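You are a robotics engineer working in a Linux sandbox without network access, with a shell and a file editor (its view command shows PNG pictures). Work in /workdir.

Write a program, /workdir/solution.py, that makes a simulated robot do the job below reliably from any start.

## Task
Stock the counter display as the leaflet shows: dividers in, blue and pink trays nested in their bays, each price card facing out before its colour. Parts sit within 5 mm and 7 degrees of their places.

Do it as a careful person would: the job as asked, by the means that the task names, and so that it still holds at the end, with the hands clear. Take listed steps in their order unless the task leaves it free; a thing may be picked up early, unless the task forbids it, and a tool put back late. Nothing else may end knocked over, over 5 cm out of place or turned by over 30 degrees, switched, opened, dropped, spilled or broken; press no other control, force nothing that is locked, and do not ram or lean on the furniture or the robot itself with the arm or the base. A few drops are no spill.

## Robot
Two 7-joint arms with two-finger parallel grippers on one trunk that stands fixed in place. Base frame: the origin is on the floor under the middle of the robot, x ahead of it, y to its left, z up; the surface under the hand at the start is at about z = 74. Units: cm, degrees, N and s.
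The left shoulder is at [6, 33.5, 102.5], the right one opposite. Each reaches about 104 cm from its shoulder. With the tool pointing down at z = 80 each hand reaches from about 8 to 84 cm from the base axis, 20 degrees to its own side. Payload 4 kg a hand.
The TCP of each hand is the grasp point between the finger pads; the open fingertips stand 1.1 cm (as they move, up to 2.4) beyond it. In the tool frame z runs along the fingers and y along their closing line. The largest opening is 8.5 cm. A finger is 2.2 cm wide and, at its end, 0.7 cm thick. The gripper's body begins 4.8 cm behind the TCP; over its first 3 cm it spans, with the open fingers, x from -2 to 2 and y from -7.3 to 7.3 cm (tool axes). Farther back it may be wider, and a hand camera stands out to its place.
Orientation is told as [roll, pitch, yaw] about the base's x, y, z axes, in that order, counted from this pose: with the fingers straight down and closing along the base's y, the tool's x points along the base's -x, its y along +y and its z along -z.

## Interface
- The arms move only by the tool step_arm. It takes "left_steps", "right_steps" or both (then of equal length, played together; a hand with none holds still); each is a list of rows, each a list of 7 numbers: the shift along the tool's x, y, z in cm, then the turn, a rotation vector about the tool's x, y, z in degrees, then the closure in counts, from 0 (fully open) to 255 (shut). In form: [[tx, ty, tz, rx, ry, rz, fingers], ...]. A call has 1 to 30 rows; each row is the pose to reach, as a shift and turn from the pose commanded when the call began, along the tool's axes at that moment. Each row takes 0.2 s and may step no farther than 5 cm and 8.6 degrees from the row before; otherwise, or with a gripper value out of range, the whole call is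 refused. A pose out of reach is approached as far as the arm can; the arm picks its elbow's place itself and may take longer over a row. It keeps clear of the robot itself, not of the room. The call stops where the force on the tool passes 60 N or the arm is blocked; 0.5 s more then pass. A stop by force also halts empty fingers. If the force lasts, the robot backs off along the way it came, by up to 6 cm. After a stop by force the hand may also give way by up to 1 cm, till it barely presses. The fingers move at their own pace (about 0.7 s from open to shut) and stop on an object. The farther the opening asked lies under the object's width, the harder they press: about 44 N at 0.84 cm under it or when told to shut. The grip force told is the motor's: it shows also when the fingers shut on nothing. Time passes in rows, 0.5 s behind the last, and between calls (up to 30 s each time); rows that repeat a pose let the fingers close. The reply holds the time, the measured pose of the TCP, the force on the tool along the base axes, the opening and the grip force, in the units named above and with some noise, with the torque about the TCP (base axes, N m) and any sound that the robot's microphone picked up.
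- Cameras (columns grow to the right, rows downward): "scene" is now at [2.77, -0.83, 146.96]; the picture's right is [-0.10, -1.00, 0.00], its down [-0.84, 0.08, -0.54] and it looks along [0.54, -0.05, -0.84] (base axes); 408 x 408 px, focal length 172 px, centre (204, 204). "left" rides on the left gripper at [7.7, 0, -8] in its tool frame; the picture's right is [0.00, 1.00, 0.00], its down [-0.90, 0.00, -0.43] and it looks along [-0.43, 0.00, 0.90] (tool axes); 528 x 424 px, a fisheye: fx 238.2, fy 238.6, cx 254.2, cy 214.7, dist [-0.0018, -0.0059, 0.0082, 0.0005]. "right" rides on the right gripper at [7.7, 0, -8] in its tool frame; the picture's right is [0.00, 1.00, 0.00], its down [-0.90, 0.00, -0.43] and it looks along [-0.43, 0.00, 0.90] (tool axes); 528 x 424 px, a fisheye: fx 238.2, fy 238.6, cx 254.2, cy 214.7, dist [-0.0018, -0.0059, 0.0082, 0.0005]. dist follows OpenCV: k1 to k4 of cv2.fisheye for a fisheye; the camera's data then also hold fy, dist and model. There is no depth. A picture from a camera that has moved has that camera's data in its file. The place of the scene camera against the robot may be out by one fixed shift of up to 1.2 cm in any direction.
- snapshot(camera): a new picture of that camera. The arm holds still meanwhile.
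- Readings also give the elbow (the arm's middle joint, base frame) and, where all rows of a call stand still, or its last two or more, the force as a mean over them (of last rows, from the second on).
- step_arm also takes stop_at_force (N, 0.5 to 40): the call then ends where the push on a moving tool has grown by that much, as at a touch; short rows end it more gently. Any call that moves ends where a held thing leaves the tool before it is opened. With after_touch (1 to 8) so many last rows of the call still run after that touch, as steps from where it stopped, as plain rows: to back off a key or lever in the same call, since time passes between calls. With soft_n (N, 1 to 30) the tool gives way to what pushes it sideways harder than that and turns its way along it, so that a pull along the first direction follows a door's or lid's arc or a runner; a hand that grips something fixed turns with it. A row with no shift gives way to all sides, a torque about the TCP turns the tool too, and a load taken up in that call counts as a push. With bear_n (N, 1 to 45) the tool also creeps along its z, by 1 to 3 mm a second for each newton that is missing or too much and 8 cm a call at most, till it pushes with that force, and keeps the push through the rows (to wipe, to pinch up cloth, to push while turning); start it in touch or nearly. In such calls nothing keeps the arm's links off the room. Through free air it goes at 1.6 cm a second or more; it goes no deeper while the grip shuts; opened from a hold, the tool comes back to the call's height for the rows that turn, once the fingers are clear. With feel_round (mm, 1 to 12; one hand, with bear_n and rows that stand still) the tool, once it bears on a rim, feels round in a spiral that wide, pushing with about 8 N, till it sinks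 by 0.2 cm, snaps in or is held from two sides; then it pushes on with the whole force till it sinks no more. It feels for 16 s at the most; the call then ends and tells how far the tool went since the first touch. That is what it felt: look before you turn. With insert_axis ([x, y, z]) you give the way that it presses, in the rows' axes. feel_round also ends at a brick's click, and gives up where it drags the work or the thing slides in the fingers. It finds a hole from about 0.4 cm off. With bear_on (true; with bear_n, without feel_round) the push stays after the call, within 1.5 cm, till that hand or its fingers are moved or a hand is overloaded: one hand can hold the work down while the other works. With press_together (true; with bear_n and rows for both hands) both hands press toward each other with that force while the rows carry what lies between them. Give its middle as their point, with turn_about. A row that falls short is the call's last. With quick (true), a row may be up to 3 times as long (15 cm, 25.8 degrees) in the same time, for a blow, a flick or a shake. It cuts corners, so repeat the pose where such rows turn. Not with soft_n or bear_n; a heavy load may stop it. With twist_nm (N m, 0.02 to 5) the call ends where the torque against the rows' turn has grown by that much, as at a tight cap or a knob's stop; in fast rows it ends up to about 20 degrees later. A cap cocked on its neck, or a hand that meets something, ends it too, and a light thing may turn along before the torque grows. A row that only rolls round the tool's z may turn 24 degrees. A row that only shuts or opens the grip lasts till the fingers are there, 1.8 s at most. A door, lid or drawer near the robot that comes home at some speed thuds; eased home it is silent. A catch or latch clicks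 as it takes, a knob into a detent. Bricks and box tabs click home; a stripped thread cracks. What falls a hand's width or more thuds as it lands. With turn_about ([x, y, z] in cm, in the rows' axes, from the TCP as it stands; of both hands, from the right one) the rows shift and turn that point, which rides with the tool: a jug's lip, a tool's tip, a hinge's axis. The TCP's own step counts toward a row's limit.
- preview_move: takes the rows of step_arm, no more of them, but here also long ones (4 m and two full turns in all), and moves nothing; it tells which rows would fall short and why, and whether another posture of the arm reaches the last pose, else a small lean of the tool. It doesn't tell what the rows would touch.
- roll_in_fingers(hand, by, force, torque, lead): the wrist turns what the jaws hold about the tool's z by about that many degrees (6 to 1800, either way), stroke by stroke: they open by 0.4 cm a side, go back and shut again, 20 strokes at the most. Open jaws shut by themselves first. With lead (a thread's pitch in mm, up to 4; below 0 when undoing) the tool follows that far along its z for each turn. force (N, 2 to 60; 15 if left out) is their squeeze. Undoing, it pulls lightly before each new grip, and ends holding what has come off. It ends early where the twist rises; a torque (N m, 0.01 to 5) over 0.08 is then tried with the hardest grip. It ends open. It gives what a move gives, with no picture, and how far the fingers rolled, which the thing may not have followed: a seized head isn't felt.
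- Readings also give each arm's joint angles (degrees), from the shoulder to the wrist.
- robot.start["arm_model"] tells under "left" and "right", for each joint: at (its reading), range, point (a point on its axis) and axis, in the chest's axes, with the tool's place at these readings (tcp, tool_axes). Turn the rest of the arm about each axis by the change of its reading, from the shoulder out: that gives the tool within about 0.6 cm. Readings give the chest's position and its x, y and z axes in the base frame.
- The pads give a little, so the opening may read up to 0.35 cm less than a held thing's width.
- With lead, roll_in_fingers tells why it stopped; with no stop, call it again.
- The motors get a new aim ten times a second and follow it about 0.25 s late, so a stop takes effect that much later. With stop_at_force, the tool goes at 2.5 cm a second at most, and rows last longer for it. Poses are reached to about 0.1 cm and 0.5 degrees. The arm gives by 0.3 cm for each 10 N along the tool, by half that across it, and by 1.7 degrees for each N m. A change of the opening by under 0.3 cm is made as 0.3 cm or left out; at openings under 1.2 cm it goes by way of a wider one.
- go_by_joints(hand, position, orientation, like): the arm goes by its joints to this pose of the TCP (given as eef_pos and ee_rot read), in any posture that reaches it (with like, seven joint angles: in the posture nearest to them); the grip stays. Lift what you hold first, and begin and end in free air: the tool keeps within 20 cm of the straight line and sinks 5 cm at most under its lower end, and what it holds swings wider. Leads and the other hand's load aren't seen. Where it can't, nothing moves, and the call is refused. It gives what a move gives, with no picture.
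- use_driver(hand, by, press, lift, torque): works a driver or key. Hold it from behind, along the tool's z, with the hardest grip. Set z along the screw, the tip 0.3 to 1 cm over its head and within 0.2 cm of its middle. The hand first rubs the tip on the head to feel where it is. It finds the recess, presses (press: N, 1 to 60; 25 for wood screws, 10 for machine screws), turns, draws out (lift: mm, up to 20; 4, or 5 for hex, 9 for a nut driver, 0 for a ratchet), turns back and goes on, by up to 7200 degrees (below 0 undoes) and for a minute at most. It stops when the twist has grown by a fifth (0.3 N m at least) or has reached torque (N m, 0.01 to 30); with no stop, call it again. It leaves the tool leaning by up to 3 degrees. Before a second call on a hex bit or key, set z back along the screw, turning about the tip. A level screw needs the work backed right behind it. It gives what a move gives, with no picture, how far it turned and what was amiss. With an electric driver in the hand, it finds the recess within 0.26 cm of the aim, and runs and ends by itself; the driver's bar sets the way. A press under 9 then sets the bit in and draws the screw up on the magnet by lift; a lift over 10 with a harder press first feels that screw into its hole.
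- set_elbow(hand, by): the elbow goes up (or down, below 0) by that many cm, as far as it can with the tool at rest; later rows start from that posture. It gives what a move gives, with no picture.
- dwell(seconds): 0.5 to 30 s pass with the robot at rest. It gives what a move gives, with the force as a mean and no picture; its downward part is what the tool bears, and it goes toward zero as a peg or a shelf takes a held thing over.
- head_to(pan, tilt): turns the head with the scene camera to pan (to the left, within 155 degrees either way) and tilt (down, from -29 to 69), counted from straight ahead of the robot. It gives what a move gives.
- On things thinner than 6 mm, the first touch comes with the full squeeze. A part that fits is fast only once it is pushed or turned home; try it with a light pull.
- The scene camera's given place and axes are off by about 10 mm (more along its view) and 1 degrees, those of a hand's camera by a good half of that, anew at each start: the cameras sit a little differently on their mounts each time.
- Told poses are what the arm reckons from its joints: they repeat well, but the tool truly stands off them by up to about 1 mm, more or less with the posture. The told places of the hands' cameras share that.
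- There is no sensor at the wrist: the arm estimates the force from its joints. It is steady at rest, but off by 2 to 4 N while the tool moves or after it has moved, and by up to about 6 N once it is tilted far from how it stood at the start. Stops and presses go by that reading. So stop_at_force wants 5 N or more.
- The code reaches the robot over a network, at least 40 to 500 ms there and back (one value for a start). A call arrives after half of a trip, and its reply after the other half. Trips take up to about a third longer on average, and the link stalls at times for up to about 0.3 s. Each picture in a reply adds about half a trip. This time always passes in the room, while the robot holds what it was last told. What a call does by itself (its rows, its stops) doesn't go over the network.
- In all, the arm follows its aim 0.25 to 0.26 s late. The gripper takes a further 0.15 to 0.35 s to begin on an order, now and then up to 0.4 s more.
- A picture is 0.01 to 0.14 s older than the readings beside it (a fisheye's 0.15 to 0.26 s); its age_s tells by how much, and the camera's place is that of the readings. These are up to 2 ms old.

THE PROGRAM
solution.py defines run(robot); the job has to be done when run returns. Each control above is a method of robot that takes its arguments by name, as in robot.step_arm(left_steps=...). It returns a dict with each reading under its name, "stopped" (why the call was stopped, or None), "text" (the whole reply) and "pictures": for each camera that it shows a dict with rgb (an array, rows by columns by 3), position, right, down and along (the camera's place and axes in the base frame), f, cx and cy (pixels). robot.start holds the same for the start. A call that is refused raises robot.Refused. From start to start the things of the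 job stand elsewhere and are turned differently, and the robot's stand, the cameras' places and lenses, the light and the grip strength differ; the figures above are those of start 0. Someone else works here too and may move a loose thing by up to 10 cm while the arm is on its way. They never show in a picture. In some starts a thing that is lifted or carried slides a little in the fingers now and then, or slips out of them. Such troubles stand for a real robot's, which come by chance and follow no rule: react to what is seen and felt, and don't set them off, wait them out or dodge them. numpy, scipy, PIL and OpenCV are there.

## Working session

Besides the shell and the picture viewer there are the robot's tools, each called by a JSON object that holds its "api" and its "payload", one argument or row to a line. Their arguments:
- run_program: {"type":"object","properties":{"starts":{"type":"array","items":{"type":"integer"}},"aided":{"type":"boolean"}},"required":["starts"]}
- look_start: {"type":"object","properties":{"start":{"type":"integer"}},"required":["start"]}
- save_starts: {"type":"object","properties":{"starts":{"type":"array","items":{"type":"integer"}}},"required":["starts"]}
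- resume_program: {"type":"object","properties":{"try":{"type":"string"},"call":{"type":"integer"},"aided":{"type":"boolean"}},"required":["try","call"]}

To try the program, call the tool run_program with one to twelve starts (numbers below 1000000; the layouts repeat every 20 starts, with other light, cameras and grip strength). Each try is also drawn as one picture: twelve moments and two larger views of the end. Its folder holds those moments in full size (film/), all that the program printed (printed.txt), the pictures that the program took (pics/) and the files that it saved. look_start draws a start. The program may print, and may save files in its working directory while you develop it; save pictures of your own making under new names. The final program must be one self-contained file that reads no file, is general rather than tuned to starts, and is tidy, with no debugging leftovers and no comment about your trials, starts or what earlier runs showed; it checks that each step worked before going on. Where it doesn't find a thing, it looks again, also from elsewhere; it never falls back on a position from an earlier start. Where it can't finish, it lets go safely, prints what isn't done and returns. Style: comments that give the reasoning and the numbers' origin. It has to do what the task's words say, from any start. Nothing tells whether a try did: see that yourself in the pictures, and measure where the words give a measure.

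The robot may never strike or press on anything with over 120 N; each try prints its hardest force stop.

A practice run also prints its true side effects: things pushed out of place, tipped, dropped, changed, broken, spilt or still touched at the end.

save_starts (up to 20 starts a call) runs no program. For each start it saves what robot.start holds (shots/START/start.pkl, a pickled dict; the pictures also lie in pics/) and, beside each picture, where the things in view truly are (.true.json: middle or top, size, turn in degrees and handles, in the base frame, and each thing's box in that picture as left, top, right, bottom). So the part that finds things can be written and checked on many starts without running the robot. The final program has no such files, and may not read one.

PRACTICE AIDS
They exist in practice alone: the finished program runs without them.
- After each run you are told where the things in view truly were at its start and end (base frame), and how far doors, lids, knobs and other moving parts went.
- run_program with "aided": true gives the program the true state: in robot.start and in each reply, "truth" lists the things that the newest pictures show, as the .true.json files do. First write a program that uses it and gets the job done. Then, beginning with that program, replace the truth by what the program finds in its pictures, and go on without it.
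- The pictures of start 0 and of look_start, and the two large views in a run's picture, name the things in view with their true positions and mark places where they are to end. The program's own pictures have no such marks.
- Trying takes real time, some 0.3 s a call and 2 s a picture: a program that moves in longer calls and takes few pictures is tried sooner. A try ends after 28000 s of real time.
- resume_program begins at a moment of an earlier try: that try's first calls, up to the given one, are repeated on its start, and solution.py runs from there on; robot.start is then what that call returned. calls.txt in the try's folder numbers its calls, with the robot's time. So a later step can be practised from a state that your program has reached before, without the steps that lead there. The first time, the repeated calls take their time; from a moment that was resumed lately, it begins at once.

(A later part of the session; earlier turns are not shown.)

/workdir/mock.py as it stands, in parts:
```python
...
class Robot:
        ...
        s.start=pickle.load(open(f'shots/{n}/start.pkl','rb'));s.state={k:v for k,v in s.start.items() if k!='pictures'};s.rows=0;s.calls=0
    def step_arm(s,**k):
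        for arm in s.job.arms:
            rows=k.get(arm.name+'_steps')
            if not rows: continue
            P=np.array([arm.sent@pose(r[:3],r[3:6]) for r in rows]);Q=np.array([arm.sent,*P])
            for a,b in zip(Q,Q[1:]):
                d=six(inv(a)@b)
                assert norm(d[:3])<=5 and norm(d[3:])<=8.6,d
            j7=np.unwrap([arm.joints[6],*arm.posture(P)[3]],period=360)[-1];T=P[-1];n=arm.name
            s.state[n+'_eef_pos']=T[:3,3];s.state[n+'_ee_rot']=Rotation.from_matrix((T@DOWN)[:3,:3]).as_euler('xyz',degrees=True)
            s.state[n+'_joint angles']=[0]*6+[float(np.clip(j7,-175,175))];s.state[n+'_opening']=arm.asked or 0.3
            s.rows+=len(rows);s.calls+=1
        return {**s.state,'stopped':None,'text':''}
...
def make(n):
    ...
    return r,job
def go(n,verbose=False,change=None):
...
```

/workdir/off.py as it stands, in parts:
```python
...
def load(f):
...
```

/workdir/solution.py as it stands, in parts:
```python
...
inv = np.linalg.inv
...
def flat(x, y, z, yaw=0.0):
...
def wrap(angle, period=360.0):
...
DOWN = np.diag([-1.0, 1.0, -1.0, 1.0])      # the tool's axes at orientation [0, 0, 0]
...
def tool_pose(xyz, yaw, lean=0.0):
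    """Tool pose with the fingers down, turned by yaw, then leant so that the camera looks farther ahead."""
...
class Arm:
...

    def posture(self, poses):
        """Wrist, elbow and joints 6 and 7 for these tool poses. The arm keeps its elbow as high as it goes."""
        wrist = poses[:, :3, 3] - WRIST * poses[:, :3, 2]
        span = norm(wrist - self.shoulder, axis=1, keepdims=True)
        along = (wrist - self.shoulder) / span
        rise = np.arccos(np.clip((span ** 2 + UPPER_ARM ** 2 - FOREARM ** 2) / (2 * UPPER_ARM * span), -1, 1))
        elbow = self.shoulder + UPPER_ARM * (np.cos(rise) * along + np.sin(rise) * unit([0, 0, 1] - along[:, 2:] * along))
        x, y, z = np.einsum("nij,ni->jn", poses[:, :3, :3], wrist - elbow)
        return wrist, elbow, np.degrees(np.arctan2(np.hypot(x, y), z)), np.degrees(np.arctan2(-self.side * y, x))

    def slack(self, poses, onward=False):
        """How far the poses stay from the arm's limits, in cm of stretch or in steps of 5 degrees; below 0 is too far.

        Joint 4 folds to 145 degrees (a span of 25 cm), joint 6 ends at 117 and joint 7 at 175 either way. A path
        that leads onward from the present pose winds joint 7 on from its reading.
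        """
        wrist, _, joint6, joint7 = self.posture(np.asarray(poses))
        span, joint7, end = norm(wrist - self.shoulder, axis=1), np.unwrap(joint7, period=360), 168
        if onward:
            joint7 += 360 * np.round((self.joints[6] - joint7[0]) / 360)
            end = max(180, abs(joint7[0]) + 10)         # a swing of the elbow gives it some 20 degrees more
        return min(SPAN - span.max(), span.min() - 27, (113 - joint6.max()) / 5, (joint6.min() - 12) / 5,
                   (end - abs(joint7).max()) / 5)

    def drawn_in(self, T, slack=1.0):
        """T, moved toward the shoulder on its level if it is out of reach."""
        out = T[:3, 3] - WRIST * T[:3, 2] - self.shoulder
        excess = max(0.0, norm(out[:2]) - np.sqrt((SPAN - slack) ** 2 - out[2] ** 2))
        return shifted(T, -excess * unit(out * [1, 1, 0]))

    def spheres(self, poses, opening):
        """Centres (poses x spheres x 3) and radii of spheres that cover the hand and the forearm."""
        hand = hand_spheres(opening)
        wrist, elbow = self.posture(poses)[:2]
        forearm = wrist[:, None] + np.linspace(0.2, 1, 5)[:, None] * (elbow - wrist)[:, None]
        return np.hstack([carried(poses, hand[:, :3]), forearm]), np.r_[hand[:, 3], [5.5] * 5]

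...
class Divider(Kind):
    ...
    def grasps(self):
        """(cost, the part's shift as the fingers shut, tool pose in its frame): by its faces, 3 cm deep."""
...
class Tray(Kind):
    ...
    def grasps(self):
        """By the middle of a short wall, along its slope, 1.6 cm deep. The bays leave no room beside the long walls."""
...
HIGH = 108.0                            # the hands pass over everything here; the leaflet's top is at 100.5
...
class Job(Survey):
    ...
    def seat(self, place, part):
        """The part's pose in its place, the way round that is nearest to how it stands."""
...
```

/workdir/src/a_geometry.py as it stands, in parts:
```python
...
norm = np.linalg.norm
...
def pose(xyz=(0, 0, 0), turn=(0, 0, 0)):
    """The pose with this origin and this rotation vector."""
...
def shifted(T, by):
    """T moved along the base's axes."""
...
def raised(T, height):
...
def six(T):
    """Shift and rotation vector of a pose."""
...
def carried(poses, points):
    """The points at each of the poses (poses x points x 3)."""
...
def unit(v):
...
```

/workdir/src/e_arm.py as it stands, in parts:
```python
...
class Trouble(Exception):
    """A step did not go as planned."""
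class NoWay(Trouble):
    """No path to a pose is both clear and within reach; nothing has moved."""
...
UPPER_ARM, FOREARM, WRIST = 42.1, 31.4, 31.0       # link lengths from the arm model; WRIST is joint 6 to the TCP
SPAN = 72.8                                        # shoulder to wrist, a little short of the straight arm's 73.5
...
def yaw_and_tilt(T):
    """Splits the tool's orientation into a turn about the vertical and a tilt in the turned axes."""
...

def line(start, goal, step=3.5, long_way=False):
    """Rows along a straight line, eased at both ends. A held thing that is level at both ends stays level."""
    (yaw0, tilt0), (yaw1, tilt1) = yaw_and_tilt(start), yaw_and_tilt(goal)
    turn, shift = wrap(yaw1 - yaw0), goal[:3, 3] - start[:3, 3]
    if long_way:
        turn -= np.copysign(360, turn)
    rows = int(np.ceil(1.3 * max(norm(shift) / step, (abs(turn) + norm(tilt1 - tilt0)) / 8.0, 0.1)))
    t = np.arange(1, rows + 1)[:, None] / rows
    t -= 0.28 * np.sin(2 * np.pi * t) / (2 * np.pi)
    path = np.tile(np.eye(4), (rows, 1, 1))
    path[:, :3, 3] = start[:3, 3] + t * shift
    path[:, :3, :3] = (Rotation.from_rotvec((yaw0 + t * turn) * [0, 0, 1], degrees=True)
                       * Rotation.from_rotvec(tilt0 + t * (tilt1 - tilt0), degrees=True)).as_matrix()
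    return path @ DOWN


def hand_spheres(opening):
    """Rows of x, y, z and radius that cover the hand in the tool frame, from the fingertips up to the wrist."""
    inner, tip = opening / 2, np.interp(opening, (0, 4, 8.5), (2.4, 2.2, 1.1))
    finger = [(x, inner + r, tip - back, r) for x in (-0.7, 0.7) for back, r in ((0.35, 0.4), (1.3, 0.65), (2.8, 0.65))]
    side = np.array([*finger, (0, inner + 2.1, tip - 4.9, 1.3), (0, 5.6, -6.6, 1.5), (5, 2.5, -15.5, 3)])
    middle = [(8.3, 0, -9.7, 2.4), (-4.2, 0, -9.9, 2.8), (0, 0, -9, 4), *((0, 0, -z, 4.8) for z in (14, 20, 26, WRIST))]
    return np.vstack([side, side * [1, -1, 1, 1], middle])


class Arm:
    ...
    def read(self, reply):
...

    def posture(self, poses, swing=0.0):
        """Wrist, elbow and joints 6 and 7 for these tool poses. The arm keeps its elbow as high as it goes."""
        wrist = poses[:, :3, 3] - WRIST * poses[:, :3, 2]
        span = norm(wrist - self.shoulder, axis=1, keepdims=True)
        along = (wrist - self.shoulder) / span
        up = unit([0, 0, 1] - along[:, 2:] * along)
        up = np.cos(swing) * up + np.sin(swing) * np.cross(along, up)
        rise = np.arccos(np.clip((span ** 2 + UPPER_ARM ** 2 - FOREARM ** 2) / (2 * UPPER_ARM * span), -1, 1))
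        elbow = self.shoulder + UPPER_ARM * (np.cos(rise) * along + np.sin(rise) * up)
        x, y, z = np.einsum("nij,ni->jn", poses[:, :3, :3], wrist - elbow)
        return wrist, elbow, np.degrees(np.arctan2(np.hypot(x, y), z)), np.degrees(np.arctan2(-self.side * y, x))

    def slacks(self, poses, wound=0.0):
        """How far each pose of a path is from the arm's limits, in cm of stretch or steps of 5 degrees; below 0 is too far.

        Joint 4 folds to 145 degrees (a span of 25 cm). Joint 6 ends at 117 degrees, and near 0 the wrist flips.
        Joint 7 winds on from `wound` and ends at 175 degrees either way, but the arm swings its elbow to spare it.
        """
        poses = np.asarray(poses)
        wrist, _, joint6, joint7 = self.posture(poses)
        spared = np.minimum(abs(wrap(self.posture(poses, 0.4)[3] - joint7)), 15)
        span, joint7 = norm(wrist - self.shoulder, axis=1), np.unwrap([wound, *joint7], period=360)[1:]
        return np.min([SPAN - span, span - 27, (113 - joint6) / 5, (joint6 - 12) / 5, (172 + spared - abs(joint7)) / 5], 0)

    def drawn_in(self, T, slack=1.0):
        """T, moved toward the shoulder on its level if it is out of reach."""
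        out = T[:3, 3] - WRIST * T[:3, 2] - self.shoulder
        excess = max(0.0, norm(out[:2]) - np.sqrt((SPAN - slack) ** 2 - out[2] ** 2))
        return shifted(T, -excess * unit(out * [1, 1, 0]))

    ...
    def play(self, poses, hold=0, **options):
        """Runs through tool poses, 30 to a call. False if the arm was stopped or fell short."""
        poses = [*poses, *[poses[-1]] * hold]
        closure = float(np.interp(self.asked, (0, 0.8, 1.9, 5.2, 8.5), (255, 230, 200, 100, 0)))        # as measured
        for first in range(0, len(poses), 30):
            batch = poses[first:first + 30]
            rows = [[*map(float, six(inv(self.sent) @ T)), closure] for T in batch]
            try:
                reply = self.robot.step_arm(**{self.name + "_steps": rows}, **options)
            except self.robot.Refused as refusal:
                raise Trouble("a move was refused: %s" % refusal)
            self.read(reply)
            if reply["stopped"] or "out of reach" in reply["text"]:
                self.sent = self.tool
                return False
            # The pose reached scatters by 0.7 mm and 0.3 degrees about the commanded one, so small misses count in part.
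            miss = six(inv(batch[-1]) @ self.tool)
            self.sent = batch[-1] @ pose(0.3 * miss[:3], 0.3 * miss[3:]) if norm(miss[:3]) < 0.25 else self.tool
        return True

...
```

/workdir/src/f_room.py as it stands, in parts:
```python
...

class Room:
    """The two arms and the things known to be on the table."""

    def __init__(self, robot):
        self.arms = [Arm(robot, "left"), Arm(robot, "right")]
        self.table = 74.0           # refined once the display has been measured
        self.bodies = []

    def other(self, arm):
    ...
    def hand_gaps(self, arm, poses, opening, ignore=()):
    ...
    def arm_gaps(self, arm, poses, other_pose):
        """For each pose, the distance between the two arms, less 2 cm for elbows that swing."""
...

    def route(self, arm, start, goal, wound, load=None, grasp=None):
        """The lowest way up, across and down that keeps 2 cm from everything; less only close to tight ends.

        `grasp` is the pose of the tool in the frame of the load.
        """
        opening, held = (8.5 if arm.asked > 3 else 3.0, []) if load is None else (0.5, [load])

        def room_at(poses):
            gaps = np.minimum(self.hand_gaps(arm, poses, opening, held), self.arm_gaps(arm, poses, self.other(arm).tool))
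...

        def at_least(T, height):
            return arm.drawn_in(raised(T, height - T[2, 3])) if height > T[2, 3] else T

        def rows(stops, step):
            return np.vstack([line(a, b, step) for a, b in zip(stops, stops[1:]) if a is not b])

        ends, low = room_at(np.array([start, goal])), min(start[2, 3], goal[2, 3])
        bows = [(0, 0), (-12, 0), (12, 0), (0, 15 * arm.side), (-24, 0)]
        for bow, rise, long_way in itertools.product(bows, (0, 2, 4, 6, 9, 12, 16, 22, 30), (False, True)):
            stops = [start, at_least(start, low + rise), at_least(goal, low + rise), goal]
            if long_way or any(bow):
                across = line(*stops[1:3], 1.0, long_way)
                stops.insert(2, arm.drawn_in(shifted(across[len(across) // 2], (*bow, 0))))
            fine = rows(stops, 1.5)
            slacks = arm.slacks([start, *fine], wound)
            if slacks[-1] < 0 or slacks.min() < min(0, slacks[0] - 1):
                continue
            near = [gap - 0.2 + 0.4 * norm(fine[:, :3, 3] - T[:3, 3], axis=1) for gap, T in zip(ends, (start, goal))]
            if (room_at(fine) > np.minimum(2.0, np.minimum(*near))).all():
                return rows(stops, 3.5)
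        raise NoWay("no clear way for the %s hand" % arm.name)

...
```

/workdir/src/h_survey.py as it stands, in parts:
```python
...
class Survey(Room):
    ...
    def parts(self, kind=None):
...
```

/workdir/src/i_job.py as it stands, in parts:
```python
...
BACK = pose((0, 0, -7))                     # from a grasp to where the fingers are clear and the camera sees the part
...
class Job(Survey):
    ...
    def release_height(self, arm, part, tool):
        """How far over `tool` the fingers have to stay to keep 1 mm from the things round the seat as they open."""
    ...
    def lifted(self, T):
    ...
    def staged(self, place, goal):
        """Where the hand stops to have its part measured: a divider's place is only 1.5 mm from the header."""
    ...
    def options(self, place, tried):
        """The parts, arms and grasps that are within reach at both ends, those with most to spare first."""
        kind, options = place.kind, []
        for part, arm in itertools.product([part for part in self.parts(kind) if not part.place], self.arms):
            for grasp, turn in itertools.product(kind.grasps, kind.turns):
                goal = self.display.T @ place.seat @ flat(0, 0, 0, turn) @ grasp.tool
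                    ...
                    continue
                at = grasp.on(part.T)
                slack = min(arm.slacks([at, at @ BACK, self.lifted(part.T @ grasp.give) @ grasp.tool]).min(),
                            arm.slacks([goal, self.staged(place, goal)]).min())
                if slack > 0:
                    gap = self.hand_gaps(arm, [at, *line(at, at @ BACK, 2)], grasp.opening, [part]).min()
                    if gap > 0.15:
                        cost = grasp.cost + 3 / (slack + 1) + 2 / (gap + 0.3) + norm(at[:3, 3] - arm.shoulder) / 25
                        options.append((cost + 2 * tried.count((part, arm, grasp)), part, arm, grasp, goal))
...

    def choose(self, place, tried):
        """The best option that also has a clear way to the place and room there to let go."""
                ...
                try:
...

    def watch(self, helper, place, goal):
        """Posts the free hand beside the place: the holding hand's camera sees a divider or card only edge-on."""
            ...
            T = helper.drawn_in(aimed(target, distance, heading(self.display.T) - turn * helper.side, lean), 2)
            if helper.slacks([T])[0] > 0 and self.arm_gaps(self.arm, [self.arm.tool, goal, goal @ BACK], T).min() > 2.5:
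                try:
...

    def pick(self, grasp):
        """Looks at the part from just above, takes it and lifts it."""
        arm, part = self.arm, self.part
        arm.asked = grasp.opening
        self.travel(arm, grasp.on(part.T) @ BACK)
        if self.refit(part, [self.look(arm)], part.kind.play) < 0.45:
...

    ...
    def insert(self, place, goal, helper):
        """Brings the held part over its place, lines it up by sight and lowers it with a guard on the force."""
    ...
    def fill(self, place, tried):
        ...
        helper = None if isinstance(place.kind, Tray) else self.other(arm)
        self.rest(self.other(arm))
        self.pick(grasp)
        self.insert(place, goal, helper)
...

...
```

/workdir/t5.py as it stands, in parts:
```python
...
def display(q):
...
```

```bash
cd /workdir && cat > t17.py <<'E'
from mock import *
orig=Room.travel
def travel(self,arm,goal,load=None):
    try: return orig(self,arm,goal,load)
    except NoWay:
        np.set_printoptions(precision=0)
        P=np.array([arm.sent,*line(arm.sent,goal,6)]);held=[load] if load else []
        print('start',arm.sent[:3,3],yaw_and_tilt(arm.sent),'goal',goal[:3,3],yaw_and_tilt(goal))
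        print('hand',self.hand_gaps(arm,P,1.8,held)[::2]);print('arms',self.arm_gaps(arm,P,self.other(arm).tool)[::2])
        print('j6',arm.posture(P)[2][::2]);print('j7',arm.posture(P)[3][::2],arm.joints[6]);raise
Room.travel=travel
for n in map(int,sys.argv[1:]): go(n)
E
cat > t18.py <<'E'
from mock import *
def why(job,place):
    kind=place.kind
    for part in job.parts(kind):
        if not part.place: print('  ',part.name,six(part.T))
    for part,arm,g,goal in job.options(place,[])[:6]:
        start=job.lifted(part.T@g.give)@g.tool;P=np.array([start,job.staged(place,goal)])
        print('    ',part.T[:2,3],arm.name,kind.grasps.index(g),job.release_height(arm,part,goal),'j6',arm.posture(P)[2],'j7',arm.posture(P)[3])
for n in map(int,sys.argv[1:]):
    job=go(n);done=[p.place for p in job.parts()]
    for place in job.places:
        if place not in done: why(job,place);break
E
python3 t17.py 3 4 | cut -c1-200;  python3 t18.py 1 7 6 | cut -c1-200
```

```text
start [ 37. -11.  86.] (np.float64(-89.99999999999999), array([28., -0.,  0.])) goal [41.  7. 84.] (np.float64(-89.00000000000003), array([-28.,  -0.,   0.]))
hand [4. 3. 2. 3. 4. 4.]
arms [22. 22. 25. 30. 36. 40.]
j6 [42. 40. 44. 56. 68. 78.]
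j7 [ 169. -173. -149. -129. -118. -113.] 169.2531227141198
3 r0 l25 l25 l0 FAIL pink tray ['fill', 'pick', 'travel', 'travel', 'route'] no clear way for the left hand | rows 644 calls 59 cpu 5
start [47.  4. 86.] (np.float64(-89.99999999999999), array([28., -0.,  0.])) goal [50. 23. 84.] (np.float64(-84.00000000000001), array([-28.,  -0.,   0.]))
hand [4. 3. 2. 3. 5. 4.]
arms [33. 36. 40. 46. 51. 55.]
j6 [26. 28. 37. 52. 67. 79.]
j7 [ 176. -157. -131. -115. -107. -103.] 175.0
4 r0 l0 l0 l14 FAIL pink tray ['fill', 'pick', 'travel', 'travel', 'route'] no clear way for the left hand | rows 674 calls 60 cpu 6
1 r0 l0 l25 l0 l7 l7 l14 FAIL blue tray ['fill', 'choose'] no blue tray can be taken | rows 963 calls 94 cpu 6
   blue tray [ 38.3 -54.7  74.   -0.   -0.  -93. ]
   blue tray [ 63.9 -34.7  74.    0.    0.   -2. ]
7 r0 l25 l25 l14 l21 r7 FAIL pink tray ['fill', 'choose'] no pink tray can be taken | rows 983 calls 87 cpu 10
   pink tray [ 31.1 -40.9  74.    0.    0.    0. ]
   pink tray [ 66.1  25.2  74.    0.    0.  -12. ]
     [66.1 25.2] left 2 1.6 j6 [18.483 40.69 ] j7 [-14.918 175.953]
     [ 31.1 -40.9] left 8 1.6 j6 [67.175 40.69 ] j7 [-4.64  -4.047]
     [66.1 25.2] left 11 1.9000000000000001 j6 [24.91  94.737] j7 [7.226 8.485]
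     [66.1 25.2] left 4 1.9000000000000001 j6 [31.848 23.867] j7 [ -7.631 167.551]
     [ 31.1 -40.9] left 2 1.6 j6 [67.175 40.69 ] j7 [175.36  175.953]
     [ 31.1 -40.9] left 4 1.9000000000000001 j6 [46.111 23.867] j7 [166.789 167.551]
6 r0 l0 l5 r9 r14 l7 l14 r23 r0 l9 FAIL blue card ['fill', 'choose'] no blue card can be taken | rows 1483 calls 135 cpu 26
   blue card [ 76.3 -38.1  74.8   0.    0.   10. ]
     [ 76.3 -38.1] right 0 0.4 j6 [88.875 68.383] j7 [103.744  46.01 ]
     [ 76.3 -38.1] right 45 0.4 j6 [88.875 68.383] j7 [ -76.256 -133.99 ]
     [ 76.3 -38.1] right 18 0.5 j6 [80.488 89.764] j7 [94.959 40.088]
     [ 76.3 -38.1] right 54 0.5 j6 [80.488 89.764] j7 [ -85.041 -139.912]
     [ 76.3 -38.1] right 1 0.4 j6 [75.803 68.383] j7 [104.553  46.01 ]
     [ 76.3 -38.1] right 46 0.4 j6 [75.803 68.383] j7 [ -75.447 -133.99 ]
```

```bash
cd /workdir && python3 - <<'E'
p='src/e_arm.py'; s=open(p).read()
s=s.replace('''        return np.min([SPAN - span, span - 27, (113 - joint6) / 5, (joint6 - 12) / 5, (172 + spared - abs(joint7)) / 5], 0)
''','''        return np.array([SPAN - span, span - 27, (113 - joint6) / 5, (joint6 - 12) / 5, (172 + spared - abs(joint7)) / 10])
''')
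s=s.replace('''"""How far each pose of a path is from the arm's limits, in cm of stretch or steps of 5 degrees; below 0 is too far.
''','''"""How far the poses of a path are from each of the arm's limits, roughly in cm; below 0 is too far.
''')
s=s.replace('''    def drawn_in''','''    def strain(self, poses):
        """A cost that grows as the poses near the arm's limits; infinite beyond them."""
        slacks = self.slacks(poses).min(1)
        return (2 / (slacks + 0.7)).sum() if slacks.min() > 0 else np.inf

    def drawn_in''')
s=s.replace("def line(start, goal, step=3.5, long_way=False):","def line(start, goal, step=3.5):").replace('''    if long_way:
        turn -= np.copysign(360, turn)
''','')
open(p,'w').write(s)
p='src/f_room.py'; s=open(p).read()
a=s.index("        bows = [");b=s.index("            near = [gap")
s=s[:a]+'''        for detour, rise in itertools.product(DETOURS, (0, 2, 4, 6, 9, 13, 20, 30)):
            stops = [start, at_least(start, low + rise), at_least(goal, low + rise), goal]
            if detour:
                across = line(*stops[1:3], 1.0)
                middle = across[len(across) // 2]
                via = shifted(middle @ pose(turn=detour[2] * middle[2, :3]), (detour[0], detour[1] * arm.side, 0))
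                stops.insert(2, arm.drawn_in(via))
            fine = rows(stops, 1.5)
            slacks = arm.slacks([start, *fine], wound).min(0)
            if slacks[-1] < 0 or slacks.min() < min(0, slacks[0] - 1):
                continue
'''+s[b:]
s=s.replace('''class Room:''','''# Ways round, as a shift (ahead, outward) and a turn halfway. The turns unwind the wrist.
DETOURS = [None, *((x, y, turn) for x, y in ((0, 0), (12, 0), (-12, 0), (0, 15), (0, -15), (-24, 0))
                   for turn in (0, 180, 70, -70) if x or y or turn)]


class Room:''')
open(p,'w').write(s)
p='src/i_job.py'; s=open(p).read()
s=s.replace('''                slack = min(arm.slacks([at, at @ BACK, self.lifted(part.T @ grasp.give) @ grasp.tool]).min(),
                            arm.slacks([goal, self.staged(place, goal)]).min())
                if slack > 0:
''','''                strain = (arm.strain([at, at @ BACK, self.lifted(part.T @ grasp.give) @ grasp.tool])
                          + arm.strain([goal, self.staged(place, goal)]))
                if strain < np.inf:
''').replace("grasp.cost + 3 / (slack + 1) +","grasp.cost + strain +").replace("helper.slacks([T])[0] > 0","helper.strain([T]) < np.inf")
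open(p,'w').write(s)
E
cat > m.sh <<'E'
cd /workdir; (python3 mock.py 0 1 2 3 4 5 6 7 8 9 >a.txt 2>&1 & python3 mock.py 10 11 12 13 14 15 16 17 18 19 > b.txt 2>&1; wait); cat a.txt b.txt | cut -c1-200
E
time bash m.sh
```

```text
0 r0 l25 l25 l14 r16 r2 r2 r14 FAIL pink tray ['fill', 'choose'] no pink tray can be taken | rows 1102 calls 108 cpu 46
1 r25 r25 l0 l27 l7 l7 l21 FAIL blue tray ['fill', 'choose'] no blue tray can be taken | rows 913 calls 91 cpu 21
2 r25 l25 l25 l0 r14 r0 r0 r0 l9 l7 FAIL blue card ['fill', 'choose'] no blue card can be taken | rows 1301 calls 130 cpu 96
3 r0 l25 l25 l0 FAIL pink tray ['fill', 'pick', 'travel', 'route'] no clear way for the left hand | rows 637 calls 59 cpu 9
4 r0 l25 l25 l14 l21 l11 l7 r15 l21 l7 FAIL blue card ['fill', 'insert', 'watch'] no post for the left hand to watch from | rows 1414 calls 136 cpu 43
5 r25 r10 l35 l14 l7 r0 r18 r2 FAIL pink tray ['fill', 'choose'] no pink tray can be taken | rows 1145 calls 109 cpu 42
6 r0 l0 l35 l20 r0 r18 r0 l9 l14 r9 r0 r0 | rows 1754 calls 165 cpu 15
7 r25 l25 l25 l14 l21 r0 FAIL pink tray ['fill', 'choose'] no pink tray can be taken | rows 940 calls 85 cpu 21
8 l0 l25 r2 r2 r14 l21 l14 l21 l21 r9 r0 r0 | rows 1869 calls 170 cpu 10
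9 r0 l25 l25 l0 l7 l23 l8 r14 FAIL pink tray ['fill', 'choose'] no pink tray can be taken | rows 1030 calls 103 cpu 31
10 r0 l25 l25 l14 l21 r14 r0 r0 r16 r2 r0 r0 | rows 1672 calls 161 cpu 21
11 r0 l25 l0 l0 FAIL pink tray ['fill', 'pick', 'travel', 'route'] no clear way for the left hand | rows 622 calls 59 cpu 14
12 r0 l25 l25 l14 l7 l7 l8 r18 r27 r27 r0 r0 | rows 1632 calls 159 cpu 41
13 r0 l25 l10 l14 l21 r0 r14 r14 l20 l7 FAIL blue card ['fill', 'choose'] no blue card can be taken | rows 1430 calls 133 cpu 128
14 r0 r35 r0 r0 FAIL pink tray ['fill', 'insert', 'travel', 'route'] no clear way for the left hand | rows 676 calls 65 cpu 13
15 r0 l0 l0 l0 FAIL pink tray ['fill', 'pick', 'travel', 'route'] no clear way for the left hand | rows 630 calls 59 cpu 18
16 r0 l25 r27 r0 r16 l7 l21 l7 l7 r13 r0 r0 | rows 1756 calls 163 cpu 14
17 r0 l25 r35 r0 l21 l7 l7 l7 l7 l7 FAIL blue card ['fill', 'choose'] no blue card can be taken | rows 1301 calls 129 cpu 134
18 r0 r35 r35 r2 r2 l0 l7 l7 l14 r13 r45 r45 | rows 1746 calls 164 cpu 33
19 r0 l25 l0 l0 l21 r14 FAIL pink tray ['fill', 'choose'] no pink tray can be taken | rows 898 calls 82 cpu 18
real	7m14.696s
user	11m40.334s
sys	0m5.362s
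```

```bash
cd /workdir && cat > t20.py <<'E'
from mock import *
cases=[]
def spin(a,b,extra,n):
    (y0,t0),(y1,t1)=yaw_and_tilt(a),yaw_and_tilt(b);turn=wrap(y1-y0)+extra
    return [flat(*(a[:3,3]+t*(b-a)[:3,3]),y0+t*turn)@pose(turn=t0+t*(t1-t0))@DOWN for t in np.arange(1,n+1)/n]
for n in (0,1,3,5,7,19):
    r,job=make(n)
    for place in job.places[5:7]:
        for part in job.parts(place.kind):
            for arm in job.arms:
                rest=tool_pose((32,45*arm.side,HIGH),120*arm.side)
                for gi in (0,7,14,21):
                    g=place.kind.grasps[gi];at=g.on(part.T);goal=job.display.T@place.seat@flat(0,0,0,0 if gi<14 else 180)@g.tool
                    up=job.lifted(part.T)@g.tool;st=job.staged(place,goal)
                    if arm.slacks([at,at@BACK,up,st,goal])[:3].min()<0 or at[1,3]*arm.side<-25: continue
                    high=arm.drawn_in(tool_pose((*(at@BACK)[:2,3],HIGH),yaw_and_tilt(at)[0]),2)
                    A=min((spin(rest,high,e,6) for e in (0,360,-360)),key=lambda P:abs(np.unwrap([86*arm.side,*arm.posture(np.array(P))[3]],period=360)[-1]))
                    for e in (0,360,-360):
                        t=wrap(yaw_and_tilt(st)[0]-yaw_and_tilt(up)[0])+e
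                        if abs(t)>290: continue
                        P=A+[at@BACK,at,up]+spin(up,st,e,10)+[goal]
                        fine=np.array(spin(up,st,e,100));_,_,j6,j7=arm.posture(np.array([at,*fine,goal]));j7=np.unwrap(j7,period=360)
                        cases.append((arm.name,[six(inv(rest)@T).round(3).tolist()+[0] for T in P],dict(n=n,xy=part.T[:2,3].round().tolist(),g=gi,turn=round(t),j6=round(j6.min()),j7=[round(x) for x in (j7[0],j7.min(),j7.max(),j7[-1])])))
print(len(cases))
open('solution.py','w').write(''.join(open(f).read() for f in sorted(glob.glob('src/[a-y]_*.py')))+'\nCASES=%r\n'%cases+'''
def run(robot):
    import pickle,time
    job=Job(robot);out=[]
    for arm in job.arms: job.rest(arm)
    for name,rows,info in CASES:
        try: r=robot.preview_move(**{name+"_steps":rows});r={k:v for k,v in r.items() if k!="pictures"}
        except robot.Refused as e: r=dict(text="REFUSED "+str(e))
        out.append((name,info,r))
    pickle.dump(out,open("out.pkl","wb"))
''')
E
python3 t20.py
```

```text
170
```

{"api": "run_program", "payload": {
  "starts": [1],
  "aided": true
}}

```text
start 1: the program ran to its end; ended at 45 s after 172 calls; force stops 0; side effects: none; picture: runs/011_start1/film.png
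truly, at the start (base frame, cm): shelf divider middle [35.7, 8.4, 76.5], turned 71.0 degrees; shelf divider middle [34.9, -18.3, 76.5], turned -88.0 degrees; shelf divider middle [43.2, -18.8, 76.5], turned 101.0 degrees; snack tray middle [73.6, 13.0, 75.9], turned -83.0 degrees; snack tray middle [38.3, -54.7, 75.9], turned 177.0 degrees; snack tray middle [49.5, 31.2, 75.9], turned 104.0 degrees; snack tray middle [63.9, -34.7, 75.9], turned -92.0 degrees; snack tray middle [50.0, 15.4, 75.9], turned -82.0 degrees; snack tray middle [45.7, -37.5, 75.9], turned -78.0 degrees; snack tray middle [76.6, 30.0, 75.9], turned 60.0 degrees; price card middle [65.2, -48.4, 77.1], turned -68.0 degrees; price card middle [60.6, -50.2, 77.1], turned -68.0 degrees; counter display middle [57.7, -12.0, 79.0], turned -90.0 degrees; ticket block middle [62.9, -49.3, 75.0], turned -68.0 degrees; leaflet middle [87.8, -16.2, 87.3], turned -88.0 degrees
truly, at the end (base frame, cm): shelf divider middle [35.7, 8.4, 76.5], turned 71.0 degrees; shelf divider middle [34.9, -18.3, 76.5], turned -88.0 degrees; shelf divider middle [43.2, -18.8, 76.5], turned 101.0 degrees; snack tray middle [73.6, 13.0, 75.9], turned -83.0 degrees; snack tray middle [38.3, -54.7, 75.9], turned 177.0 degrees; snack tray middle [49.5, 31.2, 75.9], turned 104.0 degrees; snack tray middle [63.9, -34.7, 75.9], turned -92.0 degrees; snack tray middle [50.0, 15.4, 75.9], turned -82.0 degrees; snack tray middle [45.7, -37.5, 75.9], turned -78.0 degrees; snack tray middle [76.6, 30.0, 75.9], turned 60.0 degrees; price card middle [65.2, -48.4, 77.1], turned -68.0 degrees; price card middle [60.6, -50.2, 77.1], turned -68.0 degrees
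```

```bash
cd /workdir; python3 - <<'E'
import pickle,glob
out=pickle.load(open(sorted(glob.glob('runs/*/out.pkl'))[-1],'rb'))
print(out[0][2].keys())
seen=set()
for name,info,r in out:
    k=''.join(c for c in r['text'] if c.isalpha())[:150]
    if k not in seen and len(seen)<5: seen.add(k);print(name,info,r['text'][:600],'\n')
E
```

```text
dict_keys(['stopped', 'text', 'every row is in reach', 'truth'])
left {'n': 0, 'xy': [71.0, 18.0], 'g': 14, 'turn': -2, 'j6': 11, 'j7': [-179, -179, -147, -177]} every row is in reach 

right {'n': 0, 'xy': [48.0, -47.0], 'g': 0, 'turn': -159, 'j6': 9, 'j7': [-92, -358, -92, -358]} right hand would fall short: row 5, 6, 10, 11 (row 5: joint 6, 7 at its end (1 is at the shoulder); short by 2.3 cm and 16.0 degrees; another posture of the arm reaches the last pose) 

left {'n': 0, 'xy': [53.0, 36.0], 'g': 7, 'turn': 146, 'j6': 11, 'j7': [-109, -357, -109, -357]} left hand would fall short: row 6, 7, 8, 9, 10, 11 (row 6: joint 6, 7 at its end (1 is at the shoulder); short by 0.7 cm and 39.0 degrees; another posture of the arm reaches the last pose) 

left {'n': 3, 'xy': [40.0, 31.0], 'g': 14, 'turn': 259, 'j6': 6, 'j7': [117, -195, 121, -195]} left hand would fall short: row 19 (row 19: the arm would meet the robot's body; short by 3.0 cm and 23.0 degrees; another posture of the arm reaches the last pose) 
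```

```bash
cd /workdir && python3 - <<'E'
import pickle,glob,re
out=pickle.load(open('runs/011_start1/out.pkl','rb'))
L=[]
for name,i,r in out:
    ok='every row' in r['text'];m=max(abs(i['j7'][1]),abs(i['j7'][2]))
    L.append((m,i['j6'],ok,name[0],i,'' if ok else re.sub(r'\(1 is.*','',r['text'][22:])[:70]))
import collections
T=collections.defaultdict(list)
for m,j6,ok,*_ in L: T[(0 if m<150 else 1 if m<172 else 2 if m<190 else 3 if m<230 else 4,0 if j6<6 else 1 if j6<12 else 2 if j6<22 else 3)].append(ok)
print('rows j7 <150,<172,<190,<230,more; cols j6 <6,<12,<22,more')
for a in range(5): print(['%d/%d'%(sum(T[a,b]),len(T[a,b])) for b in range(4)])
for m,j6,ok,n,i,t in sorted(L,key=lambda l:l[0]):
    if (not ok and m<200): print(n,i['n'],i['xy'],i['g'],i['turn'],j6,i['j7'],t)
# per tray: any ok?
D=collections.defaultdict(list)
for m,j6,ok,n,i,t in L: D[i['n'],tuple(i['xy'])].append(ok)
print(len(D),[k for k,v in D.items() if not any(v)])
E
```

```text
rows j7 <150,<172,<190,<230,more; cols j6 <6,<12,<22,more
['2/3', '5/8', '14/17', '23/25']
['6/8', '1/4', '7/7', '5/5']
['5/5', '7/8', '12/14', '16/19']
['3/5', '4/8', '4/4', '3/3']
['10/11', '8/12', '4/4', '0/0']
r 0 [48.0, -47.0] 0 201 25 [-92, -92, 12, 2] short: row 5, 6 (row 5: joint 6, 7 at its end 
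r 3 [32.0, -63.0] 0 261 21 [-107, -107, -20, -55] short: row 6, 7, 8, 9, 10, 11 (row 6: joint 6, 7 at its end 
l 5 [37.0, 51.0] 21 -249 19 [-108, -108, -9, -40] hort: row 5, 6, 7, 8, 9, 10, 11 (row 5: joint 6, 7 at its end 
l 0 [53.0, 36.0] 7 -214 26 [-109, -109, 12, 3] hort: row 6, 7, 8, 9, 10 (row 6: joint 6, 7 at its end 
r 1 [38.0, -55.0] 14 273 20 [-117, -119, 2, -18] short: row 10, 11, 12 (row 10: joint 6, 7 at its end 
r 19 [31.0, -62.0] 0 -58 9 [-121, -130, -17, -42] short: row 4, 5, 6, 14, 15, 16, 17, 18, 19, 20 (row 4: joint 6, 7 at i
r 3 [32.0, -63.0] 0 -99 6 [-107, -138, -20, -55] short: row 6, 7, 8, 9, 10, 16, 17, 18, 19, 20 (row 6: joint 6, 7 at it
l 7 [38.0, 23.0] 21 85 3 [-113, -141, -2, -15] hort: row 18 (row 18: the arm would meet the robot's body; short by 0.
r 7 [42.0, -61.0] 14 9 11 [-102, -144, -20, -55] short: row 12, 13, 14, 15, 16, 17, 18, 19, 20 (row 12: joint 4 at its 
l 5 [37.0, 51.0] 21 111 2 [-108, -151, -8, -40] hort: row 5, 6, 7, 8, 9 (row 5: joint 6, 7 at its end 
r 7 [42.0, -61.0] 0 -171 4 [-73, -152, -18, -55] short: row 11, 12 (row 11: joint 6, 7 at its end 
r 3 [32.0, -63.0] 7 -99 6 [73, 42, 160, 125] short: row 16, 17, 18, 19, 20 (row 16: joint 4 at its end 
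r 7 [42.0, -61.0] 21 9 11 [78, 36, 160, 125] short: row 12, 13, 14, 15, 16, 17, 18, 19, 20 (row 12: joint 4 at its 
r 19 [31.0, -62.0] 7 -58 9 [59, 50, 163, 138] short: row 4, 5, 14, 15, 16, 17, 18, 19, 20 (row 4: joint 6, 7 at its 
l 5 [72.0, 42.0] 14 -82 28 [161, 161, 176, 164] hort: row 5, 6 (row 5: joint 6, 7 at its end 
l 19 [32.0, 17.0] 14 -96 44 [109, 109, 177, 173] hort: row 16, 17 (row 16: the arm would meet the robot's body; short b
r 0 [78.0, -31.0] 7 12 15 [-148, -178, -133, -178] short: row 5, 6 (row 5: joint 6, 7 at its end 
l 3 [30.0, 7.0] 0 -1 28 [101, 101, 180, 177] hort: row 8, 12 (row 8: the arm would meet the robot's body; short by 
l 3 [30.0, 7.0] 14 179 12 [69, -183, 69, -183] hort: row 19 (row 19: the arm would meet the robot's body; short by 2.
l 19 [32.0, 17.0] 14 264 11 [109, -187, 111, -187] hort: row 19 (row 19: the arm would meet the robot's body; short by 2.
l 3 [40.0, 31.0] 14 259 6 [117, -195, 121, -195] hort: row 19 (row 19: the arm would meet the robot's body; short by 3.
l 7 [38.0, 23.0] 0 265 7 [115, -195, 118, -195] hort: row 19 (row 19: the arm would meet the robot's body; short by 2.
l 5 [72.0, 42.0] 14 278 8 [161, -196, 163, -196] hort: row 5, 6, 19 (row 5: joint 6, 7 at its end 
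36 []
```

```bash
cd /workdir && python3 - <<'E'
p='src/e_arm.py'; s=open(p).read()
a=s.index('def line(');b=s.index('def hand_spheres')
s=s[:a]+'''def line(start, goal, step=3.5, turn_step=8.0, spin=0, bow=(0, 0, 0)):
    """Rows from one pose to another, eased at both ends. A held thing that is level at both ends stays level.

    `spin` adds a full turn about the vertical and `bow` bends the line by that much at its middle.
    """
    (yaw0, tilt0), (yaw1, tilt1) = yaw_and_tilt(start), yaw_and_tilt(goal)
    turn, shift = wrap(yaw1 - yaw0) + spin, goal[:3, 3] - start[:3, 3]
    steps = max((norm(shift) + 4 * norm(bow)) / step, (abs(turn) + norm(tilt1 - tilt0)) / turn_step, 0.1)
    t = np.linspace(0, 1, 1 + int(np.ceil(1.3 * steps)))[1:, None]
    t -= 0.28 * np.sin(2 * np.pi * t) / (2 * np.pi)
    path = np.tile(np.eye(4), (len(t), 1, 1))
    path[:, :3, 3] = start[:3, 3] + t * shift + 4 * t * (1 - t) * bow
    path[:, :3, :3] = (Rotation.from_rotvec((yaw0 + t * turn) * [0, 0, 1], degrees=True)
                       * Rotation.from_rotvec(tilt0 + t * (tilt1 - tilt0), degrees=True)).as_matrix()
    return path @ DOWN


'''+s[b:]
a=s.index('    def posture(');b=s.index('    def drawn_in')
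s=s[:a]+'''    def posture(self, poses):
        """Wrist, elbow and joints 6 and 7 for these tool poses. As a rule the arm keeps its elbow as high as it goes."""
        wrist = poses[:, :3, 3] - WRIST * poses[:, :3, 2]
        span = norm(wrist - self.shoulder, axis=1, keepdims=True)
        along = (wrist - self.shoulder) / span
        rise = np.arccos(np.clip((span ** 2 + UPPER_ARM ** 2 - FOREARM ** 2) / (2 * UPPER_ARM * span), -1, 1))
        elbow = self.shoulder + UPPER_ARM * (np.cos(rise) * along + np.sin(rise) * unit([0, 0, 1] - along[:, 2:] * along))
        x, y, z = np.einsum("nij,ni->jn", poses[:, :3, :3], wrist - elbow)
        return wrist, elbow, np.degrees(np.arctan2(np.hypot(x, y), z)), np.degrees(np.arctan2(-self.side * y, x))

    def strain(self, poses, joint7=None):
        """A cost that grows as a path nears the arm's limits; infinite if it is surely out of reach.

        Joint 4 folds to 145 degrees (a span of 25 cm). Joint 6 ends at 117 degrees, and near 0 the wrist flips.
        Joint 7 ends at 175 degrees either way, where the arm has to swing its elbow; `joint7` is its first reading.
        """
        wrist, _, bend, twist = self.posture(np.asarray(poses))
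        span, twist = norm(wrist - self.shoulder, axis=1), np.unwrap(twist, period=360)
        twist += 0 if joint7 is None else joint7 - twist[0]
        spare = np.array([SPAN - span.max(), span.min() - 26, (116 - bend.max()) / 5])
        if spare.min() < 0:
            return np.inf
        return (2 / (spare + 0.7)).sum() + max(0, 25 - bend.min()) / 8 + max(0, abs(twist).max() - 145) / 15

    def rows(self, poses):
        closure = np.interp(self.asked, (0, 0.8, 1.9, 5.2, 8.5), (255, 230, 200, 100, 0))       # as measured
        return {self.name + "_steps": [[*map(float, six(inv(self.sent) @ T)), float(closure)] for T in poses]}

    def reaches(self, poses):
        """Asks the robot whether the arm would get through these poses, from where it is now."""
        try:
            return bool(self.robot.preview_move(**self.rows(poses))["every row is in reach"])
        except self.robot.Refused:
            return False

'''+s[b:]
s=s.replace('''        closure = float(np.interp(self.asked, (0, 0.8, 1.9, 5.2, 8.5), (255, 230, 200, 100, 0)))        # as measured
''','').replace('''            rows = [[*map(float, six(inv(self.sent) @ T)), closure] for T in batch]
''','').replace('''self.robot.step_arm(**{self.name + "_steps": rows}, **options)''','''self.robot.step_arm(**self.rows(batch), **options)''')
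open(p,'w').write(s)

p='src/f_room.py'; s=open(p).read()
a=s.index('# Ways round');b=s.index('class Room')
s=s[:a]+'''class Way:
    """A path up to a height, across and down again."""

    def __init__(self, arm, start, goal, height, spin, bow):
        above = [arm.drawn_in(raised(T, height - T[2, 3])) if height > T[2, 3] else T for T in (start, goal)]
        self.legs = [(start, above[0], 0, (0, 0, 0))] * (above[0] is not start) + [(*above, spin, bow)]
        self.legs += [(above[1], goal, 0, (0, 0, 0))] * (above[1] is not goal)

    def poses(self, pace=1.0):
        """At pace 1 the rows are 3.5 cm and 8 degrees long, a little within what step_arm allows."""
        return [T for a, b, spin, bow in self.legs for T in line(a, b, 3.5 * pace, 8 * pace, spin, bow)]

    def sketch(self):
        """Few and long rows, for a preview."""
        return self.poses(7)


'''+s[b:]
a=s.index('    def route(')
s=s[:a]+'''    def ways(self, arm, start, goal, joint7=None, load=None, grasp=None):
        """Ways that keep 2 cm from everything (less only close to tight ends), the plainest first.

        `grasp` is the pose of the tool in the frame of the load.
        """
        opening, held = (max(arm.asked, 2.0), []) if load is None else (0.5, [load])

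        def room_at(poses):
            gaps = np.minimum(self.hand_gaps(arm, poses, opening, held), self.arm_gaps(arm, poses, self.other(arm).tool))
            for body in held:
                gaps = np.minimum(gaps, self.gaps(carried(poses @ inv(grasp), body.shape.outline), 0, held))
            return gaps

        ends, low = room_at(np.array([start, goal])), min(start[2, 3], goal[2, 3])
        turn = wrap(yaw_and_tilt(goal)[0] - yaw_and_tilt(start)[0])
        for bow in ((0, 0, 0), (-10, 0, 0), (10, 0, 0), (0, 12 * arm.side, 0), (-20, 0, 0)):
            found = []
            # The lowest clear way and a high one are offered: height changes how the wrist winds.
            for spin, rises in itertools.product((0, 360, -360), ((0, 2, 4, 6, 9, 13), (18, 24, 30))):
                for rise in rises if abs(turn + spin) < 400 else ():
                    way = Way(arm, start, goal, low + rise, spin, bow)
                    fine = np.array(way.poses(0.6))
                    strain = arm.strain([start, *fine], joint7)
                    near = [gap - 0.2 + 0.4 * norm(fine[:, :3, 3] - T[:3, 3], axis=1) for gap, T in zip(ends, (start, goal))]
                    if strain < np.inf and (room_at(fine) > np.minimum(2.0, np.minimum(*near))).all():
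                        found.append((strain + len(fine) / 15 + rise / 6, way))
                        break
            yield from (way for _, way in sorted(found, key=lambda entry: entry[0]))

    def way_to(self, arm, goal, load=None, grasp=None):
        """The first clear way from here that the arm can follow."""
        for way in itertools.islice(self.ways(arm, arm.sent, goal, arm.joints[6], load, grasp), 12):
            if arm.reaches(way.sketch()):
                return way
        raise NoWay("no clear way for the %s hand" % arm.name)

    def travel(self, arm, goal, load=None):
        """Moves along a clear way and rests for two rows, since a picture is up to 0.26 s old."""
        grasp = None if load is None else inv(load.T) @ arm.tool
        done = arm.play(self.way_to(arm, goal, load, grasp).poses(), hold=2)
        if load is not None:
            load.T = arm.tool @ inv(grasp)
        if not done:
            raise Trouble("the %s hand did not get through" % arm.name)
'''
open(p,'w').write(s)

p='src/i_job.py'; s=open(p).read()
a=s.index('    def choose(');b=s.index('    def watch(')
s=s[:a]+'''    def workable(self, place, part, arm, grasp, goal):
        """Whether there is room to let go, and a clear way that the arm can follow to the part and on to the place."""
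        if self.release_height(arm, part, goal) is None:
            return False
        self.rest(self.other(arm))
        arm.asked = grasp.opening
        at, lifted = grasp.on(part.T), self.lifted(part.T @ grasp.give) @ grasp.tool
        try:
            taking = [*self.way_to(arm, at @ BACK).sketch(), at, lifted]
        except NoWay:
            return False
        carries = self.ways(arm, lifted, self.staged(place, goal), None, part, grasp.tool)
        return arm.reaches(taking) and any(arm.reaches([*taking, *way.sketch(), goal, goal @ BACK])
                                           for way in itertools.islice(carries, 4))

    def choose(self, place, tried):
        for option in self.options(place, tried)[:40]:
            if self.workable(place, *option):
                return option
        raise Trouble("no %s can be taken" % place.kind.name)

'''+s[b:]
s=s.replace('''        self.rest(self.other(arm))
        self.pick(grasp)''','''        self.pick(grasp)''')
s=s.replace('''        arm.asked = grasp.opening
        self.travel(arm, grasp.on''','''        self.travel(arm, grasp.on''')
open(p,'w').write(s)
p='mock.py'; s=open(p).read()
s=s.replace('''    def step_arm(s,**k):''','''    def preview_move(s,**k):
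        assert all(len(v)<=30 for v in k.values()),'too many rows'
        return {'every row is in reach':True}
    def step_arm(s,**k):''').replace("float(np.clip(j7,-175,175))","float(wrap(j7))")
open(p,'w').write(s)
E
python3 -c "
import pickle
out=pickle.load(open('runs/011_start1/out.pkl','rb'))
print([ (r.get('every row is in reach'),list(r)) for _,_,r in out[:2]], [r for _,_,r in out if 'every' not in r['text']][0].keys())"
time bash m.sh
```

```text
[('', ['stopped', 'text', 'every row is in reach', 'truth']), ('', ['stopped', 'text', 'every row is in reach', 'truth'])] dict_keys(['stopped', 'text', 'right hand would fall short', 'truth'])
0 r0 r0 l0 l21 r16 r2 r2 r14 l22 r0 r7 r1 | rows 1658 calls 161 cpu 4
1 r0 r25 l0 l7 l7 l7 l21 FAIL blue tray ['fill', 'choose'] no blue tray can be taken | rows 936 calls 92 cpu 3
2 l0 l25 l30 r0 r14 l7 r0 r0 l11 l7 r0 r0 | rows 1689 calls 162 cpu 5
3 r0 l25 l25 l7 l21 l7 l21 r16 r18 r9 r0 r0 | rows 1710 calls 163 cpu 5
4 r0 r0 l25 l21 l21 r14 l7 r2 l21 l11 r0 r0 | rows 1774 calls 164 cpu 5
5 r0 l0 l0 r0 l7 l9 l21 r2 l11 l9 r0 r0 | rows 1684 calls 162 cpu 5
6 r0 l0 l35 l9 r14 r18 r0 l9 l14 r4 r0 r0 | rows 1790 calls 165 cpu 5
7 r25 l25 r0 l21 l21 r0 l8 r14 l11 FAIL blue tray ['fill', 'choose', 'workable', 'rest', 'travel', 'way_to'] no clear way for the left hand | rows 1397 calls 126 cpu 4
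8 r0 l0 l35 l21 r14 l21 l21 r2 l16 r0 r0 r0 | rows 1847 calls 168 cpu 5
9 r0 r0 r10 l23 l21 r4 l8 r2 l15 l7 r0 r0 | rows 1802 calls 165 cpu 5
10 r0 r0 l0 r0 l7 l21 l21 r2 r0 r0 r0 r0 | rows 1716 calls 162 cpu 5
11 r0 r0 l0 l7 l7 r14 r16 l7 l21 r13 r0 r0 | rows 1869 calls 170 cpu 5
12 r0 r0 r0 l21 l7 l7 l8 r16 l25 r16 r0 r0 | rows 1659 calls 160 cpu 6
13 r0 r0 l10 r14 l21 l21 r0 r0 l25 r2 r0 r0 | rows 1773 calls 164 cpu 5
14 r0 r35 r0 r0 l7 l9 l7 r14 l7 r2 r0 r0 | rows 1646 calls 160 cpu 5
15 r0 r0 l0 l7 l7 r14 l7 r0 l7 r0 r0 r0 | rows 1749 calls 164 cpu 6
16 r0 r0 r27 l23 l23 l7 r16 r0 l21 r13 r0 r0 | rows 1696 calls 161 cpu 5
17 r0 r0 r25 l7 l21 r0 l7 r0 l7 l7 r0 r0 | rows 1739 calls 165 cpu 5
18 r0 r0 r35 l21 l7 l7 l14 r2 r2 r2 r0 r0 | rows 1653 calls 160 cpu 5
19 r0 r0 l0 l7 l21 r14 l9 l7 l8 r2 r0 r0 | rows 1718 calls 161 cpu 6
real	0m54.129s
user	1m39.126s
sys	0m2.132s
```

```bash
cd /workdir && sed -i 's/return bool(self.robot.preview_move(\*\*self.rows(poses))\["every row is in reach"\])/return "every row is in reach" in self.robot.preview_move(**self.rows(poses))["text"]/' src/e_arm.py && sed -i "s/return {'every row is in reach':True}/return {'text':'every row is in reach'}/" mock.py && sed -i "s/^        print('j6'/        print('other',self.other(arm).tool[:3,3],'span',norm(arm.posture(P)[0]-arm.shoulder,axis=1)[::2])\n&/" t17.py && python3 t17.py 7 | cut -c1-200
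```

```text
start [ 37. -26.  89.] (np.float64(95.03457592451075), array([-29., -18.,   0.])) goal [ 32.  45. 108.] (np.float64(119.99999999999999), array([0., 0., 0.]))
hand [ 5.  7.  9. 12. 15. 22. 27. 30. 32.]
arms [-1.  4. 10. 20. 32. 43. 52. 52. 52.]
other [ 32. -45. 108.] span [73. 67. 61. 53. 46. 42. 41. 43. 46.]
j6 [105.  89.  79.  71.  67.  67.  70.  75.  80.]
j7 [14.  5.  2.  3. 11. 27. 49. 69. 84.] 14.030789159770649
7 r25 l25 r0 l21 l21 r0 l8 r14 l11 FAIL blue tray ['fill', 'choose', 'workable', 'rest', 'travel', 'travel', 'way_to'] no clear way for the left hand | rows 1397 calls 126 cpu 4
```

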